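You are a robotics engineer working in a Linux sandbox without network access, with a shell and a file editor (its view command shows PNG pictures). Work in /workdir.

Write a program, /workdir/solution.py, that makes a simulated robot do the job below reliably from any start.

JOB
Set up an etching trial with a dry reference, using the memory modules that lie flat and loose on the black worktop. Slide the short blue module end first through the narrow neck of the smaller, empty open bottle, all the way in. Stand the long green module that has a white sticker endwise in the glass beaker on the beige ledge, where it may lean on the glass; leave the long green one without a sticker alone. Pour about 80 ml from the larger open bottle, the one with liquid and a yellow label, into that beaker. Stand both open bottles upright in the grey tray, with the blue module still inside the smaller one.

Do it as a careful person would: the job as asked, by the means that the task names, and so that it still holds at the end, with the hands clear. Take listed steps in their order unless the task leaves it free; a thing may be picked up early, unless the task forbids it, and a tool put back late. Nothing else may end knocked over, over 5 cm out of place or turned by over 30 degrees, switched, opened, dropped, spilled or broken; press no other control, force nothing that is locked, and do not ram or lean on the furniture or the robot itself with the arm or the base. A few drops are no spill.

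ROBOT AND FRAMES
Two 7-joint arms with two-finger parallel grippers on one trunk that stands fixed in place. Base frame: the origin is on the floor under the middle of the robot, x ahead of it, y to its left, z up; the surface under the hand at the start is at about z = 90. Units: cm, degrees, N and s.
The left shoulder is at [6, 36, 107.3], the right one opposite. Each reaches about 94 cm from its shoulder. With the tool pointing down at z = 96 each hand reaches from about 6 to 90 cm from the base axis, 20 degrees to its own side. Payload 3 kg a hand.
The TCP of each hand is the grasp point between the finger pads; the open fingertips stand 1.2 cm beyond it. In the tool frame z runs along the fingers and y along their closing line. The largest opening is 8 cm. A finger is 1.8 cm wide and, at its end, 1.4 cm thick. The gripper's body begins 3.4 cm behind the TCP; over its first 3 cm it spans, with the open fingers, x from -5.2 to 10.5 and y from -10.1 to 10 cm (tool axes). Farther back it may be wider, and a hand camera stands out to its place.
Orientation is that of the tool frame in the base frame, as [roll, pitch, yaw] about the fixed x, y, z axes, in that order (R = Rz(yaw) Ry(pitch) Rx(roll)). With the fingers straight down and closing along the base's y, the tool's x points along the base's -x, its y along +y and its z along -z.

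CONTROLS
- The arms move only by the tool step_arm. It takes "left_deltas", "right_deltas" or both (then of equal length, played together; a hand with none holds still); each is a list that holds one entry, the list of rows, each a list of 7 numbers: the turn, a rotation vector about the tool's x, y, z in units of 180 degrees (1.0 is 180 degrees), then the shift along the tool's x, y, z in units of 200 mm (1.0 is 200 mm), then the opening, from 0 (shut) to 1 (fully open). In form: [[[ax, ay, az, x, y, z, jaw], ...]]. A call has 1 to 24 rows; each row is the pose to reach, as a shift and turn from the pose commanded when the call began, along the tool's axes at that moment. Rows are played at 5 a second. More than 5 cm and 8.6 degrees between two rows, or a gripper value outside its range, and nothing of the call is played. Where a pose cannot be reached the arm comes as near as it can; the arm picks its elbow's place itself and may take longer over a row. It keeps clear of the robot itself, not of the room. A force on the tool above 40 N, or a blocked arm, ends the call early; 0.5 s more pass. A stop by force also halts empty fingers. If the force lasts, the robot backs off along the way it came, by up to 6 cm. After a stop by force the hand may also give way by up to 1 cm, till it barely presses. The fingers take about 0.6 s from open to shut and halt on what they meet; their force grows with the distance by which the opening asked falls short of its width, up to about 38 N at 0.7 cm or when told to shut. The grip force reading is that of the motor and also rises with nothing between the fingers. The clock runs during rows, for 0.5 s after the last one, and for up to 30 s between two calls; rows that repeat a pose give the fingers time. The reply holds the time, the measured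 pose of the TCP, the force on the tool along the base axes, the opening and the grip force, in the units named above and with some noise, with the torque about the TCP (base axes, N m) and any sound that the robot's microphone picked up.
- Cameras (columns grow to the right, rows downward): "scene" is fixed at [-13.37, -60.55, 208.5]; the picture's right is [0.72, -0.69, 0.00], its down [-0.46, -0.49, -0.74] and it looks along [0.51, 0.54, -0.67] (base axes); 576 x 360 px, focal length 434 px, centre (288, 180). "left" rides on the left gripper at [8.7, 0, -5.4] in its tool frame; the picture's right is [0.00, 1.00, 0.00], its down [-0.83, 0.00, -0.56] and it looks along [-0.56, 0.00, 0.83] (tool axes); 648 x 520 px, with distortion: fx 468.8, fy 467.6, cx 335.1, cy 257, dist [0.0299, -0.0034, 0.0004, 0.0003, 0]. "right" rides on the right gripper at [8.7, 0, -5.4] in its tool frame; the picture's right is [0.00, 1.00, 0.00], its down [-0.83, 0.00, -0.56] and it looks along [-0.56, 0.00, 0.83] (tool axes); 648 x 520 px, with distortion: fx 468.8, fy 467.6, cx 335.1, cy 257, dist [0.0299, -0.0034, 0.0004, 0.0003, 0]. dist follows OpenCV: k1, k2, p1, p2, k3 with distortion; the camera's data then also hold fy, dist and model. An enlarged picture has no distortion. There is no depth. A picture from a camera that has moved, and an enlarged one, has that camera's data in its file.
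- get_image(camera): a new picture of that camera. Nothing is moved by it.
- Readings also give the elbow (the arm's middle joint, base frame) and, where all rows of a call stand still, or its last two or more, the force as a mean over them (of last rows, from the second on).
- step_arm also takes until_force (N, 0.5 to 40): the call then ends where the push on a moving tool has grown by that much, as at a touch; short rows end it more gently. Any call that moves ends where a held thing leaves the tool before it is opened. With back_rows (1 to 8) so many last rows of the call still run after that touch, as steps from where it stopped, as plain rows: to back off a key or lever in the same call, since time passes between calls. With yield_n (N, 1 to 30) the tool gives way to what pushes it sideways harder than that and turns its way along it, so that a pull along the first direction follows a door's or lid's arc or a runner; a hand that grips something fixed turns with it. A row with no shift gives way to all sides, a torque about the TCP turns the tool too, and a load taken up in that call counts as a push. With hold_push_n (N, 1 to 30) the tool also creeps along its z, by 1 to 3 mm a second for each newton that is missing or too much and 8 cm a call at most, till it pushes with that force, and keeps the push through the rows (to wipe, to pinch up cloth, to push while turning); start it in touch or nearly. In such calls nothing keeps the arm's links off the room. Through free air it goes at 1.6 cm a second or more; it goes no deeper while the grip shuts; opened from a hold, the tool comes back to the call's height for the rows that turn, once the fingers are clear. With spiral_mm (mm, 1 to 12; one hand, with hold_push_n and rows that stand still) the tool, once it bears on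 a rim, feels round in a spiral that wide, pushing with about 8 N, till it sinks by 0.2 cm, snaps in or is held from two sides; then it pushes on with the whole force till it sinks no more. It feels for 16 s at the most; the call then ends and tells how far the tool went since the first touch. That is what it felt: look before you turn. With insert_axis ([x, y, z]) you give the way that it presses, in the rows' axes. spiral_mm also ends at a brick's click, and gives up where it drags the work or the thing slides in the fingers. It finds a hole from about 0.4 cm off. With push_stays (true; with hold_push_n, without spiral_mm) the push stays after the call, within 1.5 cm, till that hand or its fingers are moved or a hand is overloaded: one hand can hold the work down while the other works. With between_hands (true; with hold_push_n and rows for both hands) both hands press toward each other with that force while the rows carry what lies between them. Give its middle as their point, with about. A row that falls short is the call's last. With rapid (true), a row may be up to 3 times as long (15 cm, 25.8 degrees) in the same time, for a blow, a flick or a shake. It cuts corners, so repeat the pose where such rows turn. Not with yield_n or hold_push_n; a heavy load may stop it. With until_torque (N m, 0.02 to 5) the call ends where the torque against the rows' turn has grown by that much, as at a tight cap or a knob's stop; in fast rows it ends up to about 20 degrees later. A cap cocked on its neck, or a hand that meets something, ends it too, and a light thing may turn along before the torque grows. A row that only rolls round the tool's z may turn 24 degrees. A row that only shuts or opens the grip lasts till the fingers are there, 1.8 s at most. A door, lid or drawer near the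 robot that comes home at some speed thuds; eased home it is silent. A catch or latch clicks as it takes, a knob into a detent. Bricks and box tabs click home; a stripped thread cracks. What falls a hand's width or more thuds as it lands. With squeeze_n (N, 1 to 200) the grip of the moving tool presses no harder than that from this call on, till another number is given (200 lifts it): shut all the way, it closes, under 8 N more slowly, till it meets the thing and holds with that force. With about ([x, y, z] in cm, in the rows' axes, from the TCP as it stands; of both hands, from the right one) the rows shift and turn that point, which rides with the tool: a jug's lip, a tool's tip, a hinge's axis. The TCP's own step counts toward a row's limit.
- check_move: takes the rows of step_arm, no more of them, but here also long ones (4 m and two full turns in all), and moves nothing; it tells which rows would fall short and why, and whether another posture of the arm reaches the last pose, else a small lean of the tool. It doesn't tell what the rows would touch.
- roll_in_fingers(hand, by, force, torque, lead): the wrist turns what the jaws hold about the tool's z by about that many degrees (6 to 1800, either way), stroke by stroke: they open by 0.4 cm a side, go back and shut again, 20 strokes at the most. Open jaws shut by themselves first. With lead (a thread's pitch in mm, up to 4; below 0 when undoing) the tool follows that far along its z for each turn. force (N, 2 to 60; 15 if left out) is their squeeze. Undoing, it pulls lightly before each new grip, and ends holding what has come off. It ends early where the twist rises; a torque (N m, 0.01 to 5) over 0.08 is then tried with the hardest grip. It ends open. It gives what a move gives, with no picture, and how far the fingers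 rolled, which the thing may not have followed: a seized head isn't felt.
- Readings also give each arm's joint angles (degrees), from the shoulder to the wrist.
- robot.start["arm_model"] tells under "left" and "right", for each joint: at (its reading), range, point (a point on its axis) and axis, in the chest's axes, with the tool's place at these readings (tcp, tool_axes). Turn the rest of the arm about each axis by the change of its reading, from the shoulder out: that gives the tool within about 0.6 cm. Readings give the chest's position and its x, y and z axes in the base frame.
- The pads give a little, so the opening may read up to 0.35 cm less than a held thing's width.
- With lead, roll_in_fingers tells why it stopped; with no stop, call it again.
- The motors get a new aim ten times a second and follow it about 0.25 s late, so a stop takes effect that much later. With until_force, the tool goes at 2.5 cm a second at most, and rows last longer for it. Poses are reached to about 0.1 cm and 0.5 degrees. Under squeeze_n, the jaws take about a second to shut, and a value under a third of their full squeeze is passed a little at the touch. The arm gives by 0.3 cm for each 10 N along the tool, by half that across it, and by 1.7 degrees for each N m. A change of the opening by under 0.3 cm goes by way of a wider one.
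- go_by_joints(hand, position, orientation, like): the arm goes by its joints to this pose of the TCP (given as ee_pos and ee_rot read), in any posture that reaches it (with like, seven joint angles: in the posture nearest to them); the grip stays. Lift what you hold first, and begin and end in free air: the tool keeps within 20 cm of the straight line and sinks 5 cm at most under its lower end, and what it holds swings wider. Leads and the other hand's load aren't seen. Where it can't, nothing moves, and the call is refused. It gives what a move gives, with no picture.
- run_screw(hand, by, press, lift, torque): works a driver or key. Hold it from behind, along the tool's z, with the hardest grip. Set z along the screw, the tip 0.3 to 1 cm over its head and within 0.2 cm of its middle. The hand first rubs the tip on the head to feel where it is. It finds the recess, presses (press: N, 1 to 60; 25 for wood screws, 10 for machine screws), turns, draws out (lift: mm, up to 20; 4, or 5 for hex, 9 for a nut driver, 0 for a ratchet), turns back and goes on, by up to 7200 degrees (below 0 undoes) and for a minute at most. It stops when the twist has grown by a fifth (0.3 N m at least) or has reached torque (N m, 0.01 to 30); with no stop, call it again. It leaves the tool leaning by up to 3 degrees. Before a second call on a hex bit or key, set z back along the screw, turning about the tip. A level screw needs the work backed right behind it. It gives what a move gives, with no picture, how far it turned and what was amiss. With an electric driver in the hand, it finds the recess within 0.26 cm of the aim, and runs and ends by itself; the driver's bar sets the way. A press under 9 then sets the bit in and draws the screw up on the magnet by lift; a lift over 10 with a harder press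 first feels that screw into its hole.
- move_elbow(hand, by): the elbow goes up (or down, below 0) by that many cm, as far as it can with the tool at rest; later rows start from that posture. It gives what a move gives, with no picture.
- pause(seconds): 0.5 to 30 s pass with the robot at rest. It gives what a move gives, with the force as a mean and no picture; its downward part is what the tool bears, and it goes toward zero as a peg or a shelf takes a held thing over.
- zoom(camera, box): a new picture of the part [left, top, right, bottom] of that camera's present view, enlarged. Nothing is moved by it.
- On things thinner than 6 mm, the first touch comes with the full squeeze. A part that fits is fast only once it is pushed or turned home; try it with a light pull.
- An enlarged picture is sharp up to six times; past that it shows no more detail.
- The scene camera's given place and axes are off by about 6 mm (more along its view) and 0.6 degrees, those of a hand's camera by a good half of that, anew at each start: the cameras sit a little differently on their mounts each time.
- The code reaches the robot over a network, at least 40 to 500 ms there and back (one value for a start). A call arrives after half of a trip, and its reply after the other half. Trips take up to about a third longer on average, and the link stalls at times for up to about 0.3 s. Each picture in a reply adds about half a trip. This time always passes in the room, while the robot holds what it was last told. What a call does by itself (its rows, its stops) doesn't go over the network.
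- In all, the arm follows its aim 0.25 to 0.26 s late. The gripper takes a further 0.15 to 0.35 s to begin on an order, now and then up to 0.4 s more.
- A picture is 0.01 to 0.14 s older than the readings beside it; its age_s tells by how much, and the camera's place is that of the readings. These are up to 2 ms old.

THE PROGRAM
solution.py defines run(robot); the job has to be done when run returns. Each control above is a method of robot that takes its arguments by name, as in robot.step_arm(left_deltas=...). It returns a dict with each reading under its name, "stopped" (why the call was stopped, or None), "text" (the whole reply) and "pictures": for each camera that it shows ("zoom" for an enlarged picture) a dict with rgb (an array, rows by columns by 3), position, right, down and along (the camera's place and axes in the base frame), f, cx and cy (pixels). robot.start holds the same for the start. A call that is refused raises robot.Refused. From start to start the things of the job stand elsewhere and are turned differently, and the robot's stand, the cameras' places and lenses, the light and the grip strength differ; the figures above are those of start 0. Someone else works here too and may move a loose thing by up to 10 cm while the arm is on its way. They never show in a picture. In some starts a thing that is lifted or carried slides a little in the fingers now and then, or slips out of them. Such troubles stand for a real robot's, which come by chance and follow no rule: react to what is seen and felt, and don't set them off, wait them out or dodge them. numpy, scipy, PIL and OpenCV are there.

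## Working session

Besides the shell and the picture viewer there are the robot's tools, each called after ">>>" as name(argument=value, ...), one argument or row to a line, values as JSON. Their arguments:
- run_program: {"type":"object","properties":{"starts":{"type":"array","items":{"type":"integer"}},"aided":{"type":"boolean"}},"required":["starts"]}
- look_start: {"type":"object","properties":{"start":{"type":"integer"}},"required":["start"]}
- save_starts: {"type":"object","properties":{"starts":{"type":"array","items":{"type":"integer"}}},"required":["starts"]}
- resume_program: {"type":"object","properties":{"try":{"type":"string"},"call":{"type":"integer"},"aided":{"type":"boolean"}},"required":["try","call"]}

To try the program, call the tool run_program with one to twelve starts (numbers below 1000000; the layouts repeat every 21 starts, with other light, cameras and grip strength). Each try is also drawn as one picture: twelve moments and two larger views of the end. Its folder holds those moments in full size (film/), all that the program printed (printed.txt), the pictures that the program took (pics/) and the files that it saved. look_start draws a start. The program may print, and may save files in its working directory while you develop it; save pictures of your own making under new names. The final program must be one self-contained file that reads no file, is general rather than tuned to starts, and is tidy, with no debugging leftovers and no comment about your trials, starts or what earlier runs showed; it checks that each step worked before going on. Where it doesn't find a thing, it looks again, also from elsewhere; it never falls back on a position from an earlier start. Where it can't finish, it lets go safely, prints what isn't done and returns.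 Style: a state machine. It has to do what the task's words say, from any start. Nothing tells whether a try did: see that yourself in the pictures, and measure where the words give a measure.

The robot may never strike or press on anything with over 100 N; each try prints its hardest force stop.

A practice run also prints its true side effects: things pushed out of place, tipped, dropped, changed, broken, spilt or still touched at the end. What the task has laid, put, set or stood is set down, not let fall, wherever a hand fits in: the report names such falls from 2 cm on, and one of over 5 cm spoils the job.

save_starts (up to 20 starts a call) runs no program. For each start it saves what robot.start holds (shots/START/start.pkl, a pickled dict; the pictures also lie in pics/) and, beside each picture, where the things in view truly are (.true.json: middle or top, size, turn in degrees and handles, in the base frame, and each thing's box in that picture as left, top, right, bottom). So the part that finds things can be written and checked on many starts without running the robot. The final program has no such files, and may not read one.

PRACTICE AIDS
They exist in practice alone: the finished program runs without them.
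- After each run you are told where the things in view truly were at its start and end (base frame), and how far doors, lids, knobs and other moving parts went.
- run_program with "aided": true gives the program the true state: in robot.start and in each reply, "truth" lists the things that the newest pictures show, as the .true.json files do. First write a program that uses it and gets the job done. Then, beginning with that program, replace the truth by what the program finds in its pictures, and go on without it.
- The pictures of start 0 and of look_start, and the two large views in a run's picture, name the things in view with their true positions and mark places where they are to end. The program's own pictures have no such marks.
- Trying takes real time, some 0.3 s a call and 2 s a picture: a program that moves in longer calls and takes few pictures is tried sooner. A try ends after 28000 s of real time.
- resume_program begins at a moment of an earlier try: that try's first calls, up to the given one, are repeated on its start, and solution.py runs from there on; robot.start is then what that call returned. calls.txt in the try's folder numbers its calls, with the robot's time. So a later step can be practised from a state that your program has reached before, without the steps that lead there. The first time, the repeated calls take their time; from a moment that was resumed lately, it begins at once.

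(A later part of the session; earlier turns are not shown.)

```bash
cd /workdir; ls; ls src dev old; wc -l src/*; cat dev/build.sh
```

```text
dev
old
pics
runs
shots
solution.py
src
start0
viz
dev:
all.sh
base.py
build.sh
data.py
e1.py
e2.py
e3.py
edit.py
ev.py
fake.py
flip.py
held.py
hold.py
hold2.py
k1.py
k2.py
k3.py
kin.py
kin2.py
lev2.py
level.py
mont.py
ortho.py
set.py
spy.py
state.py
stub.py
sum.sh
t1.py
tab.py
x1.py
x2.py
x3.py
x4.py
x5.py
x6.py
x7.py
x_common.py

old:
a_core.py
b_arm.py
d_eye_v1.py
src_015
src_016
src_021
src_023

src:
a_core.py
b_arm.py
c_move.py
d_eye.py
e_job.py
  117 src/a_core.py
  126 src/b_arm.py
  388 src/c_move.py
  500 src/d_eye.py
  612 src/e_job.py
 1743 total
#!/bin/sh
# usage: build.sh stub|dev|final
cd /workdir
case $1 in
stub) cat src/a_core.py src/b_arm.py src/c_move.py src/d_eye.py dev/stub.py src/e_job.py dev/spy.py > solution.py;;
dev) cat src/a_core.py src/b_arm.py src/c_move.py src/d_eye.py src/e_job.py dev/spy.py > solution.py;;
final) cat src/a_core.py src/b_arm.py src/c_move.py src/d_eye.py src/e_job.py > solution.py;;
esac
python -c "import ast;ast.parse(open('solution.py').read())"; wc -l solution.py
```

```bash
cd /workdir; cat src/a_core.py src/b_arm.py
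```

```text
"""Set up an etching trial: two memory modules, a measured pour, two bottles into the tray.

Units are cm and degrees. Poses are 4 x 4 matrices in the robot's base frame.
"""
from collections import Counter, namedtuple
from enum import Enum, auto
from functools import reduce
from itertools import islice, product

import cv2
import numpy as np
from scipy import ndimage
from scipy.spatial.distance import cdist
from scipy.spatial.transform import Rotation

UP = np.array([0.0, 0.0, 1.0])
TABLE = 90.0
FULL_OPENING = 8.0
FINGER_TIP, FINGER_HALF_WIDTH = 1.2, 0.9

# Glassware: overall height and radius, and the height of the shoulder and radius of the neck.
Glass = namedtuple("Glass", "height radius shoulder neck")
GLASS = {"sample": Glass(9.35, 2.8, 5.6, 2.03), "etchant": Glass(13.7, 3.6, 9.6, 2.03), "beaker": Glass(9.5, 3.6, 9.5, 3.6)}
BOTTLES = ("sample", "etchant")
GLASS_FLOOR = 0.4
TRAY = np.array([19.5, 12.9, 3.2])
MODULES = {"blue": np.array([6.76, 3.0, 0.3]), "green": np.array([13.33, 3.15, 0.3]),
           "plain": np.array([13.33, 3.0, 0.2])}
TURNED_OVER = np.diag([-1.0, 1.0, -1.0, 1.0])


class Trouble(Exception):
    """A step did not work; the state machine decides how to go on."""


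# ---------------------------------------------------------------- geometry

def unit(v):
    return np.asarray(v, float) / np.linalg.norm(v)


def heading(degrees):
    return np.array([np.cos(np.radians(degrees)), np.sin(np.radians(degrees)), 0.0])


def bearing(v):
    return np.degrees(np.arctan2(v[1], v[0]))


def slope(towards, degrees):
    """The unit vector that rises by that angle over a heading."""
    return heading(towards) * np.cos(np.radians(degrees)) + UP * np.sin(np.radians(degrees))


def wrap(degrees):
    return (degrees + 180) % 360 - 180


def pose(rotation=np.eye(3), position=(0, 0, 0)):
    T = np.eye(4)
    T[:3, :3], T[:3, 3] = rotation, position
    return T


def spin(axis, degrees):
    return Rotation.from_rotvec(unit(axis) * np.radians(degrees)).as_matrix()


def axes(z, x_hint):
    y = unit(np.cross(z, x_hint))
    return np.column_stack([np.cross(y, unit(z)), y, unit(z)])


def shifted(T, by):
    return pose(T[:3, :3], T[:3, 3] + by)


def inverse(T):
    return np.linalg.inv(T)


def apply(T, points):
    return np.asarray(points, float) @ T[:3, :3].T + T[:3, 3]


def rotation_between(A, B):
    return Rotation.from_matrix(B[:3, :3] @ A[:3, :3].T).as_rotvec()


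def gap(A, B):
    """Distance and angle between two poses."""
    return np.linalg.norm(B[:3, 3] - A[:3, 3]), np.degrees(np.linalg.norm(rotation_between(A, B)))


def blend(A, B, share):
    turned = Rotation.from_rotvec(rotation_between(A, B) * share).as_matrix()
    return pose(turned @ A[:3, :3], A[:3, 3] + share * (B[:3, 3] - A[:3, 3]))


def densify(poses, step, turn):
    """The path through the poses in steps of at most that length and angle."""
    path = [poses[0]]
    for A, B in zip(poses, poses[1:]):
        count = int(np.ceil(max(np.divide(gap(A, B), (step, turn)).max(), 1e-6)))
        path += [blend(A, B, k / count) for k in range(1, count + 1)]
    return path


def axis_turns(axis, radians):
    """Rotation matrices about a coordinate axis, one for each angle."""
    i, j = (axis + 1) % 3, (axis + 2) % 3
    R = np.zeros(np.shape(radians) + (3, 3))
    R[..., axis, axis] = 1
    R[..., i, i] = R[..., j, j] = np.cos(radians)
    R[..., j, i] = np.sin(radians)
    R[..., i, j] = -R[..., j, i]
    return R


# ---------------------------------------------------------------- arm model

JOINT_AXES = (2, 1, 2, 1, 2, 1, 2)
JOINT_OFFSETS = np.array([[0, 0, 0], [0, 0, 0], [0, 0, 0], [8.25, 0, 31.6], [-8.25, 0, 38.4],
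                          [0, 0, 0], [-8.8, 0, 20.7]])
# Balls (x, y, z, radius) that enclose the right arm's links, in the frame of the joint before each.
LINK_BALLS = [
    [(0, -6, 0, 7), (0, 0, -10, 7), (0, 0, -20, 7)],
    [(0, 6, 0, 7), (0, 2, 7, 7), (0, 0, 16, 7)],
    [(0, 0, 23, 7), (5, 2, 29, 7), (8.25, 5, 31.6, 6.5)],
    [(0, -5, 0, 6.5), (-4, -1, 4, 7), (-8.25, 0, 9, 7)],
    [(0, 0, -22, 6.5), (0, 4, -17, 6), (0, 7.5, -12, 4.8), (0, 9, -6.5, 4.8), (0, 8, 0, 6), (0, 3.5, 0, 6)],
    [(0, 0, 0, 6), (-4.5, 0, -1, 5.8), (-8.8, 0, -3.5, 5.8), (-8.8, 0, 1.5, 5.4)],
]
HAND_BALLS = np.array(
    [(0, y, z, 2.3) for y in np.linspace(-8.2, 8.2, 8) for z in (-5.3, -8.4)]
    + [(0, y, -12, 2.6) for y in (-7.5, 7.5)]
    + [(0, 0, -14.5, 4.8), (-3.8, 0, -5.6, 2), (-3.8, 0, -7, 2), (5.5, 0, -8, 1.7), (9.25, 0, -6.4, 2.1)])
TOOL_LINK = 6
# The ranges used of the three shoulder joints: they keep the elbow off the trunk, and the arm
# in the postures that go_by_joints takes as they are asked.
SHOULDER_RANGES = [(-130, 130), (-58, 99), (-105, 105)]
CAMERA_MOUNT = pose(np.column_stack([(0, 1, 0), (-0.8263, 0, -0.5633), (-0.5633, 0, 0.8263)]), (8.65, 0, -5.35))

Grip = namedtuple("Grip", "name pose")   # a held thing and its pose in the tool frame


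def thing_balls(name):
    """Balls that enclose a bottle or a module, in its own frame."""
    if name in MODULES:
        length, width, _ = MODULES[name]
        return np.array([(x, y, 0, 1.0) for x in np.linspace(0.7 - length / 2, length / 2 - 0.7, 7)
                         for y in (0.8 - width / 2, width / 2 - 0.8)])
    glass = GLASS[name]
    foot = [(*heading(a)[:2] * (glass.radius - 1), 1.1, 1.1) for a in range(0, 360, 45)]
    body = [(0, 0, z, glass.radius) for z in np.linspace(glass.radius, glass.shoulder - 2, 3)]
    return np.array(foot + body + [(0, 0, glass.height - 1.5, glass.neck + 0.3)])


def tool_balls(opening, grip=None):
    """Balls that enclose the hand and what it holds, in the tool frame."""
    balls = [HAND_BALLS] + [(0, side * (opening / 2 + out), z, radius) for side in (1, -1)
                            for out, z, radius in ((0.7, 0.1, 1.2), (2.0, -2.2, 1.4))]
    if grip:
        load = thing_balls(grip.name)
        balls.append(np.c_[apply(grip.pose, load[:, :3]), load[:, 3]])
    return np.vstack(balls)


class Chain:
    """Kinematics of one arm; the left one is the mirror image of the right one."""

    def __init__(self, start, side):
        model = start["arm_model"][side]
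        self.limits = np.array(model["range"], float)
        self.limits[:3] = SHOULDER_RANGES
        self.shoulder = np.add(start["chest position"], model["point"][0])
        mirror = np.sign(model["axis"][0][2])
        self.signs = np.array([mirror, 1] * 3 + [mirror])
        self.ball_links = [link for link, balls in enumerate(LINK_BALLS) for _ in balls]
        self.link_balls = np.vstack(LINK_BALLS) * (1, mirror, 1, 1)

    def frames(self, postures):
        angles = np.radians(np.atleast_2d(postures) * self.signs)
        R, P = np.zeros((len(angles), 7, 3, 3)), np.zeros((len(angles), 7, 3))
        rotation, position = np.eye(3), self.shoulder
        for j, axis in enumerate(JOINT_AXES):
            position = position + rotation @ JOINT_OFFSETS[j]
            rotation = rotation @ axis_turns(axis, angles[:, j])
            R[:, j], P[:, j] = rotation, position
        return R, P

    def tool(self, posture):
        R, P = self.frames(posture)
        return pose(R[0, TOOL_LINK], P[0, TOOL_LINK])

    def balls(self, postures, tool):
        """Centres of the balls in each posture, and their radii."""
        R, P = self.frames(postures)
        links = self.ball_links + [TOOL_LINK] * len(tool)
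        local = np.vstack([self.link_balls, tool])
        return np.einsum("nkab,kb->nka", R[:, links], local[:, :3]) + P[:, links], local[:, 3]

    def slack(self, postures):
        """Degrees left to the nearest joint limit or to a stretched elbow."""
        to_limit = np.minimum(postures - self.limits[:, 0], self.limits[:, 1] - postures).min(-1)
        return np.minimum(to_limit, postures[..., 3] - 32)

    def postures(self, T):
        """Postures that reach a tool pose: closed form, for a sweep of the last joint."""
        upper, fore, wrist = JOINT_OFFSETS[[3, 4, 6]]
        a, b = np.linalg.norm(upper), np.linalg.norm(fore)
        q7 = np.radians(np.arange(*self.limits[6], 3.0)) * self.signs[6]
        R6 = T[:3, :3] @ axis_turns(2, -q7)
        reach = T[:3, 3] - R6 @ wrist - self.shoulder
        found = []
        with np.errstate(invalid="ignore"):
            q4 = np.arccos(upper @ fore / (a * b)) + np.arccos(((reach ** 2).sum(1) - a * a - b * b) / (2 * a * b))
            in4, in6 = axis_turns(1, -q4) @ upper + fore, np.einsum("nab,na->nb", R6, reach)
            for flip in (1, -1):
                q6 = np.arctan2(-in6[:, 0], in6[:, 2]) + flip * np.arccos(in4[:, 2] / np.hypot(in6[:, 0], in6[:, 2]))
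                in5 = np.einsum("nab,nb->na", axis_turns(1, q6), in6)
                q5 = np.arctan2(0, in4[:, 0]) - np.arctan2(in5[:, 1], in5[:, 0])
                M = R6 @ axis_turns(1, -q6) @ axis_turns(2, -q5) @ axis_turns(1, -q4)
                for s in (1, -1):
                    found.append(np.column_stack([np.arctan2(s * M[:, 1, 2], s * M[:, 0, 2]), s * np.arccos(M[:, 2, 2]),
                                                  np.arctan2(s * M[:, 2, 1], -s * M[:, 2, 0]), q4, q5, q6, q7]))
            middle = self.limits.mean(1)
            postures = wrap(np.degrees(np.vstack(found)) * self.signs - middle) + middle
            return postures[self.slack(postures) > 8]

    def track(self, posture, poses):
        """The postures that step_arm passes on its way through the poses; None if it would stall."""
        passed = [np.array(posture, float)]
        for goal in densify([self.tool(posture)] + list(poses), 2.0, 5.0)[1:]:
            R, P = self.frames(passed[-1])
            joints = R[0, range(7), :, JOINT_AXES] * self.signs[:, None]
            jacobian = np.hstack([np.cross(joints, P[0, TOOL_LINK] - P[0]), joints]).T
            error = np.r_[goal[:3, 3] - P[0, TOOL_LINK], rotation_between(R[0, TOOL_LINK], goal)]
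            q = passed[-1] + np.degrees(jacobian.T @ np.linalg.solve(jacobian @ jacobian.T + 1e-6 * np.eye(6), error))
            if np.abs(q - passed[-1]).max() > 20 or self.slack(q) < min(4, self.slack(passed[0]) - 1):
                return None
            passed.append(q)
        return np.array(passed)
```

```bash
cd /workdir; cat src/c_move.py
```

```text
# ---------------------------------------------------------------- room model

LEDGE_DEPTH = 31.5
FAR = 200.0
# The hood and its fixed equipment as (x from, x to, y from, y to, z from, z to), measured from
# the corner where the ledge's far edge meets the hood's right wall.
HOOD = np.array([
    (-LEDGE_DEPTH, FAR, -10, FAR, -FAR, TABLE - 1.2),    # ledge and worktop
    (-6.5, FAR, -FAR, 0, 0, FAR),                        # right wall
    (-12, 0, -12, 2, 0, 110),                            # plug and cord
    (-6, FAR, -FAR, FAR, 164, FAR),                      # sash
    (19, FAR, 27, FAR, 0, 148),                          # pump, stand and flasks
    (15.5, 25, 34, 47, 95.5, 99.5),                      # middle of the pump's hose
    (17.8, 25, 27, 34, 95.5, 101),                       # its end
    (8.5, 25, 49.5, 62, 0, 99),                          # flow cell
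    (4.5, 25, 59.5, 78, 0, 96.5),                        # board rack
    (15, 25, 48, 74, 0, 111),                            # capped bottles
])
MAST = np.array([(-40, -10, -12, 12, 0, 175)])
NEAREST_CORNER = np.array([50.0, -37.0])   # keep-out bound that holds until the hood has been seen
OVERHEAD = TABLE + 16                      # whatever is higher passes over every loose thing


def box_distance(points, low, high):
    """Distance of points from a box; below zero inside it."""
    outside = np.moveaxis(np.maximum(low - points, points - high), -1, 0)
    return np.sqrt(sum(np.maximum(part, 0) ** 2 for part in outside)) + np.minimum(reduce(np.maximum, outside), 0)


def thing_distance(name, local):
    """Distance of points, given in a thing's own frame, from that thing."""
    if name in GLASS:
        glass = GLASS[name]
        profile = np.stack([np.hypot(local[..., 0], local[..., 1]), local[..., 2]], -1)
        return np.minimum(box_distance(profile, -FAR, (glass.radius, glass.shoulder)),
                          box_distance(profile, -FAR, (glass.neck, glass.height)))
    if name == "tray":
        half = TRAY * (0.5, 0.5, 1)
        hollow = half + (-0.5, -0.5, FAR)
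        return np.maximum(box_distance(local, -half, half), -box_distance(local, -hollow, hollow))
    return box_distance(local, -MODULES[name] / 2, MODULES[name] / 2)


class Room:
    """Where things are, and how near a set of balls comes to them."""

    def __init__(self):
        self.corner = NEAREST_CORNER
        self.things = {}       # name: pose, of everything that has been seen and is not held
        self.poor_views = []   # where a camera was when it did not see what the present step needs

    def place(self, name):
        return self.things[name][:3, 3]

    def has_failed_from(self, eye, within):
        return any(np.linalg.norm(eye - place) < within for place in self.poor_views)

    def lies_flat(self, name):
        return name not in GLASS and name != "tray" and self.place(name)[2] < TABLE + 1.5

    def clearance(self, centres, radii, ignore=()):
        boxes = np.vstack([HOOD + np.repeat([*self.corner, 0], 2), MAST])
        distance = box_distance(centres[..., None, :], boxes[:, ::2], boxes[:, 1::2]).min(-1)
        for name, T in self.things.items():
            if name not in ignore and not self.lies_flat(name):
                distance = np.minimum(distance, thing_distance(name, apply(inverse(T), centres)))
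        return (distance - radii).min(-1)


# ---------------------------------------------------------------- moving an arm

SAFE_GAP = 0.8       # least clearance on a path that the tool follows exactly
ROOMY_GAP = 3.5      # clearance that is sought everywhere, and kept on the way between places
Option = namedtuple("Option", "cost poses note", defaults=(None,))
Plan = namedtuple("Plan", "cost option poses postures")


def overhead(T, balls, height=OVERHEAD):
    """The tool pose, raised till all of the tool and its load is above a height."""
    lowest = (apply(T, balls[:, :3])[:, 2] - balls[:, 3]).min()
    return shifted(T, UP * max(0, height - lowest))


def cheapest_first(options, work_out, least_extra):
    """Yield the plans for the options in about the order of their cost, working out no more than that takes."""
    waiting, ready = sorted(options, key=lambda option: option.cost), []
    while waiting or ready:
        if ready and (not waiting or ready[0].cost < waiting[0].cost + least_extra):
            yield ready.pop(0)
        else:
            ready = sorted([*ready, *work_out(waiting.pop(0))], key=lambda plan: plan.cost)


class Arm:
    """One arm: its readings, what it holds, planning and moving."""

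    def __init__(self, robot, side, room):
        self.robot, self.side, self.room = robot, side, room
        self.outwards = 1 if side == "left" else -1
        self.chain = Chain(robot.start, side)
        self.other = None
        self.asked_opening = FULL_OPENING
        self.grip = None
        self.origin = None                # where the held thing was taken from
        self.held_opening = 0.0           # and how wide the fingers stood on it then
        self.claimed = np.zeros((0, 7))   # postures it is about to pass, which the other arm keeps clear of
        self.lens = None                  # a picture of its camera, for the camera's data
        self.mount_error = np.eye(4)      # of that camera
        self.random = np.random.default_rng(0)
        self.read(robot.start)
        self.home = self.posture

    def read(self, reply):
        self.T = pose(Rotation.from_euler("xyz", reply[f"{self.side}_ee_rot"], degrees=True).as_matrix(),
                      reply[f"{self.side}_ee_pos"])
        self.posture = np.array(reply[f"{self.side}_joint angles"])
        self.opening = reply[f"{self.side}_opening"]

    def call(self, control, **arguments):
        try:
            reply = getattr(self.robot, control)(**arguments)
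        except self.robot.Refused as refusal:
            raise Trouble(f"{control} was refused: {refusal}") from refusal
        self.read(reply)
        self.other.read(reply)
        return reply

    # ---- planning

    def balls(self):
        return tool_balls(self.opening, self.grip)

    def occupied(self, ahead=True):
        """Centres and radii of the balls round this arm, where it is or, looking ahead, where it is about to be."""
        centres, radii = self.chain.balls(self.claimed if ahead and len(self.claimed) else self.posture, self.balls())
        return centres.reshape(-1, 3), np.tile(radii, len(centres))

    def clearance(self, postures, balls, ignore=(), ahead=True):
        centres, radii = self.chain.balls(postures, balls)
        theirs, their_radii = self.other.occupied(ahead)
        near = box_distance(theirs, centres.min((0, 1)), centres.max((0, 1))) < 20
        to_other = (cdist(centres.reshape(-1, 3), theirs[near]) - their_radii[near]).min(1, initial=FAR)
        to_other = (to_other.reshape(-1, len(radii)) - radii).min(1) / 2 - 1
        tool = slice(len(self.chain.ball_links), None)
        to_own = (np.linalg.norm(centres[:, tool, None] - centres[:, None, :7], axis=-1)
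                  - radii[tool, None] - radii[:7]).min((1, 2)) - 1
        return np.minimum(self.room.clearance(centres, radii, ignore), np.minimum(to_other, to_own))

    def discomfort(self, postures, balls, ignore, least=SAFE_GAP):
        """For each posture a cost of being near things or joint limits; infinite when nearer than the least gap."""
        clearance = self.clearance(postures, balls, ignore)
        cost = np.maximum(ROOMY_GAP - clearance, 0) + (np.maximum(30 - self.chain.slack(postures), 0) / 13) ** 3
        return np.where(clearance < least, np.inf, cost)

    def tool_fits(self, poses, balls, ignore=()):
        centres = np.array([apply(T, balls[:, :3]) for T in poses])
        return self.room.clearance(centres, balls[:, 3], ignore).min() >= SAFE_GAP

    def trace(self, posture, poses, balls, ignore=()):
        """The cost of following the poses from a posture, and the postures passed."""
        passed = self.chain.track(posture, poses)
        if passed is None or self.chain.slack(passed[1:]).min() < 8:
            return np.inf, None
        least = min(SAFE_GAP, self.clearance(passed[:1], balls, ignore)[0] - 0.1)
        whirl = np.abs(np.diff(passed, axis=0)).max()   # large near a singular posture
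        return self.discomfort(passed[1:], balls, ignore, least).max() + max(0, whirl - 8) / 2, passed

    def plans(self, options, balls, ignore=()):
        """Yield plans that come down from overhead and follow an option's poses."""

        def work_out(option):
            ends = self.chain.postures(option.poses[-1]) if self.tool_fits(option.poses, balls, ignore) else []
            if not len(ends):
                return
            poses = [overhead(option.poses[0], balls)] + option.poses
            change = np.abs(ends - self.posture)
            travel = (change.max(1) + change[:, [0, 2]].min(1) + np.abs(ends - self.home)[:, :3].max(1)) / 120
            costs = self.discomfort(ends, balls, ignore) + travel
            for _ in range(3):
                best = costs.argmin()
                if np.isfinite(costs[best]):
                    cost, passed = self.trace(ends[best], poses[::-1], balls, ignore)
                    if np.isfinite(cost):
                        yield Plan(option.cost + cost + travel[best], option, poses, passed[::-1])
                    costs[np.abs(ends - ends[best]).max(1) < 30] = np.inf

        return cheapest_first(options, work_out, 1.2)

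    def carry_plans(self, posture, options, grip):
        """Yield plans that take an open bottle upright to an option and through it: low, and round things rather than over them."""
        balls, start = tool_balls(2 * GLASS[grip.name].radius, grip), self.chain.tool(posture)
        foot = (start @ grip.pose)[2, 3] - TABLE
        detours = [(2.5, 0)] + [(5.5, swerve) for swerve in (0, 7, -7, 14, -14, 21, -21)] + [(12, 0), (16, 0)]

        def work_out(option):
            if not self.tool_fits(option.poses, balls) or not len(self.chain.postures(option.poses[-1])):
                return
            goal_foot = (option.poses[0] @ grip.pose)[2, 3] - TABLE
            for height, swerve in detours:
                A, B = shifted(start, UP * (height - foot)), shifted(option.poses[0], UP * max(0, height - goal_foot))
                via = shifted(blend(A, B, 0.5), heading(bearing((B - A)[:3, 3]) + 90) * swerve)
                way = [A, via, B, option.poses[0]]
                over_floor = swerve and (via @ grip.pose)[0, 3] < self.room.corner[0] - LEDGE_DEPTH + 4
                if not over_floor and self.tool_fits(densify(way, 2, 10), balls):
                    way_cost, passed = self.trace(posture, way, balls)
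                    cost, rest = self.trace(passed[-1], option.poses, balls) if np.isfinite(way_cost) else (np.inf, None)
                    if np.isfinite(cost):
                        yield Plan(option.cost + max(cost, way_cost) + height / 4 + abs(swerve) / 30,
                                   option, way, np.vstack([passed, rest]))
                        return

        return cheapest_first(options, work_out, 3.5)

    def route(self, goal, least_gap):
        """Postures that lead to the goal in straight, clear joint moves (two growing trees), or None."""
        balls = self.balls()
        ends = np.array([self.posture, goal])

        def margin(postures):
            centres, radii = self.chain.balls(postures, balls)
            height = (centres[..., 2] - radii)[:, len(self.chain.ball_links) - 4:].min(1) - OVERHEAD
            return np.minimum(self.clearance(postures, balls, ahead=False), height + ROOMY_GAP + 1)

        def clear(a, b):
            way = np.linspace(a, b, int(np.abs(b - a).max() / 2) + 2)
            near_ends = (at_ends - 0.3 + np.abs(way[:, None] - ends).max(2) / 8).min(1)
            return (margin(way) >= np.minimum(least_gap, near_ends)).all()

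        at_ends = margin(ends)
        trees = [[ends[0]]], [[ends[1]]]
        way = list(ends) if clear(*ends) else None
        for attempt in range(200):
            if way:
                break
            own, opposite = trees[attempt % 2], trees[1 - attempt % 2]
            aim = self.random.normal(ends[0] + self.random.random() * (ends[1] - ends[0]), min(8 + attempt / 2, 50))
            branch = min(own, key=lambda b: np.linalg.norm(b[-1] - aim))
            node = branch[-1] + (aim - branch[-1]) * min(1, 40 / np.abs(aim - branch[-1]).max())
            if self.chain.slack(node) > 8 and clear(branch[-1], node):
                own.append(branch + [node])
                rest = min(opposite, key=lambda b: np.linalg.norm(b[-1] - node))
                if clear(node, rest[-1]):
                    way = (own[-1] + rest[::-1])[::-1 if attempt % 2 else 1]
        if not way:
            return None
        short = [0]
        while short[-1] < len(way) - 1:
            short.append(next(k for k in range(len(way) - 1, short[-1], -1)
                              if k == short[-1] + 1 or clear(way[short[-1]], way[k])))
        way = [way[k] for k in short]
        for share, k in product((0.6, 0.4, 0.25), range(1, len(way) - 1)):
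            node = way[k] + share * ((way[k - 1] + way[k + 1]) / 2 - way[k])
            if clear(way[k - 1], node) and clear(node, way[k + 1]):
                way[k] = node
        return way[1:]

    # ---- moving

    def travel(self, route):
        """Play a route, in pieces so short and straight that the arm keeps to it. Tells whether it did."""
        route, start = list(route), self.posture
        while route:
            change = np.abs(route[0] - start)
            tips = self.chain.frames(np.linspace(start, route[0], 9))[1][:, TOOL_LINK]
            stray = np.linalg.norm(tips - np.linspace(tips[0], tips[-1], 9), axis=1).max()
            sag = min(tips[0, 2], tips[-1, 2]) - tips[:, 2].min()
            if stray < 10 and sag < 3 and (change < (50, 50, 50, 60, 60, 60, 100)).all() and self.go_to(route[0]):
                start = route.pop(0)
                if np.abs(np.diff(self.chain.frames([self.posture, start])[1], axis=0)).max() > 5:
                    print("  POSTURE", self.posture.round(), start.round())
                    return False
            elif change.max() > 8:
                route.insert(0, (start + route[0]) / 2)
            else:
                return False
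        return True

    def go_to(self, posture):
        """One move by the joints. Tells whether the robot took it on."""
        T = self.chain.tool(posture)
        try:
            reply = self.call("go_by_joints", hand=self.side, position=T[:3, 3].tolist(), like=posture.tolist(),
                              orientation=Rotation.from_matrix(T[:3, :3]).as_euler("xyz", degrees=True).tolist())
        except Trouble:
            return False
        self.check(reply)
        return True

    def start_on(self, plan):
        """Travel to where a plan begins. Tells whether that was possible."""
        for _ in range(3):
            route = self.route(plan.postures[0], ROOMY_GAP) or self.route(plan.postures[0], ROOMY_GAP / 2)
            if not route:
                break
            if self.travel(route):
                self.claim(plan)
                return True
        return False

    def go(self, options):
        """Travel to overhead of the best option that can be carried out; None if there is none."""
        self.rise()
        return next((plan.option for plan in islice(self.plans(options, self.balls()), 10)
                     if self.start_on(plan)), None)

    def claim(self, plan):
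        self.claimed = np.vstack([plan.postures[:-1:3], plan.postures[-1]])

    def rise(self):
        """Go straight up, out from among the loose things; with a bottle only out of the tray."""
        self.claimed = self.claimed[:0]
        above = overhead(self.T, self.balls(), TABLE + 5.5 if self.grip and self.grip.name in GLASS else OVERHEAD)
        if gap(self.T, above)[0] > 1:
            self.follow([above])

    def park(self):
        """Get out of the other arm's way, if there is a way."""
        places = [self.chain.shoulder + heading(self.outwards * a) * 42 + UP * 20 for a in (50, 35, 65)]
        if min(np.linalg.norm(self.T[:3, 3] - place) for place in places) > 3:
            self.go([Option(rank, [pose(axes(-UP, heading(a)), place)])
                     for rank, place in enumerate(places) for a in range(0, 360, 45)])
        self.claimed = self.claimed[:0]

    def check(self, reply):
        if reply["stopped"]:
            raise Trouble(f"the {self.side} arm stopped: {reply['stopped']}")
        self.check_grip()

    def play(self, poses, **extras):
        """One step_arm call with a row for each pose."""
        rows = []
        for T in poses:
            step = inverse(self.T) @ T
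            turn = Rotation.from_matrix(step[:3, :3]).as_rotvec() / np.pi
            rows.append([*turn.tolist(), *(step[:3, 3] / 20).tolist(), self.asked_opening / FULL_OPENING])
        return self.call("step_arm", **{f"{self.side}_deltas": [rows]}, **extras)

    def follow(self, poses, speed=12.0, turn_rate=24.0, **extras):
        """Move the tool through the poses, easing in and out. The speeds are means, a second."""
        fine = 8
        path = densify([self.T] + list(poses), speed / 5 / fine, turn_rate / 5 / fine)
        for part in np.array_split(np.arange(1, len(path)), int(np.ceil(len(path) / (24 * fine)))):
            count = min(24, int(np.ceil(len(part) / fine)) + 1)
            share = (1 - np.cos(np.pi * np.arange(1, count + 1) / count)) / 2
            self.check(self.play([path[part[0] - 1 + round(s * len(part))] for s in share], **extras))
        if gap(self.T, poses[-1])[0] > 1:
            raise Trouble(f"the {self.side} arm fell short")

    def feel(self, way, force, step=0.1):
        """Move along a vector until the push has grown by the force. Tells whether it has."""
        path = densify([self.T, shifted(self.T, way)], step, 1)[1:]
        for k in range(0, len(path), 24):
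            if self.play(path[k:k + 24], until_force=force)["stopped"]:
                self.check_grip()
                return True
        return False

    def set_opening(self, opening):
        self.asked_opening = opening
        self.play([self.T] * 3)

    def has_lost_grip(self):
        return self.grip is not None and self.opening < self.held_opening - 0.7

    def check_grip(self):
        if self.has_lost_grip():
            raise Trouble(f"the {self.grip.name} has slipped out of the fingers")

    def take(self, name, width):
        """Shut the fingers on a thing of that width."""
        self.set_opening(0)
        if abs(self.opening - (width - 0.15)) > 0.35:
            found = self.opening
            self.set_opening(min(FULL_OPENING, found + 1.5))
            raise Trouble(f"the fingers shut to {found:.1f} cm on the {name}")
        self.origin, self.held_opening = self.room.things.pop(name), self.opening
        self.grip = Grip(name, inverse(self.T) @ self.origin)

    def release(self, opening):
        self.room.things[self.grip.name], self.grip = self.T @ self.grip.pose, None
        self.set_opening(opening)

    def weigh(self, seconds):
        weight = -self.call("pause", seconds=seconds)[f"{self.side}_mean force"][2]
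        self.check_grip()
        return weight
```

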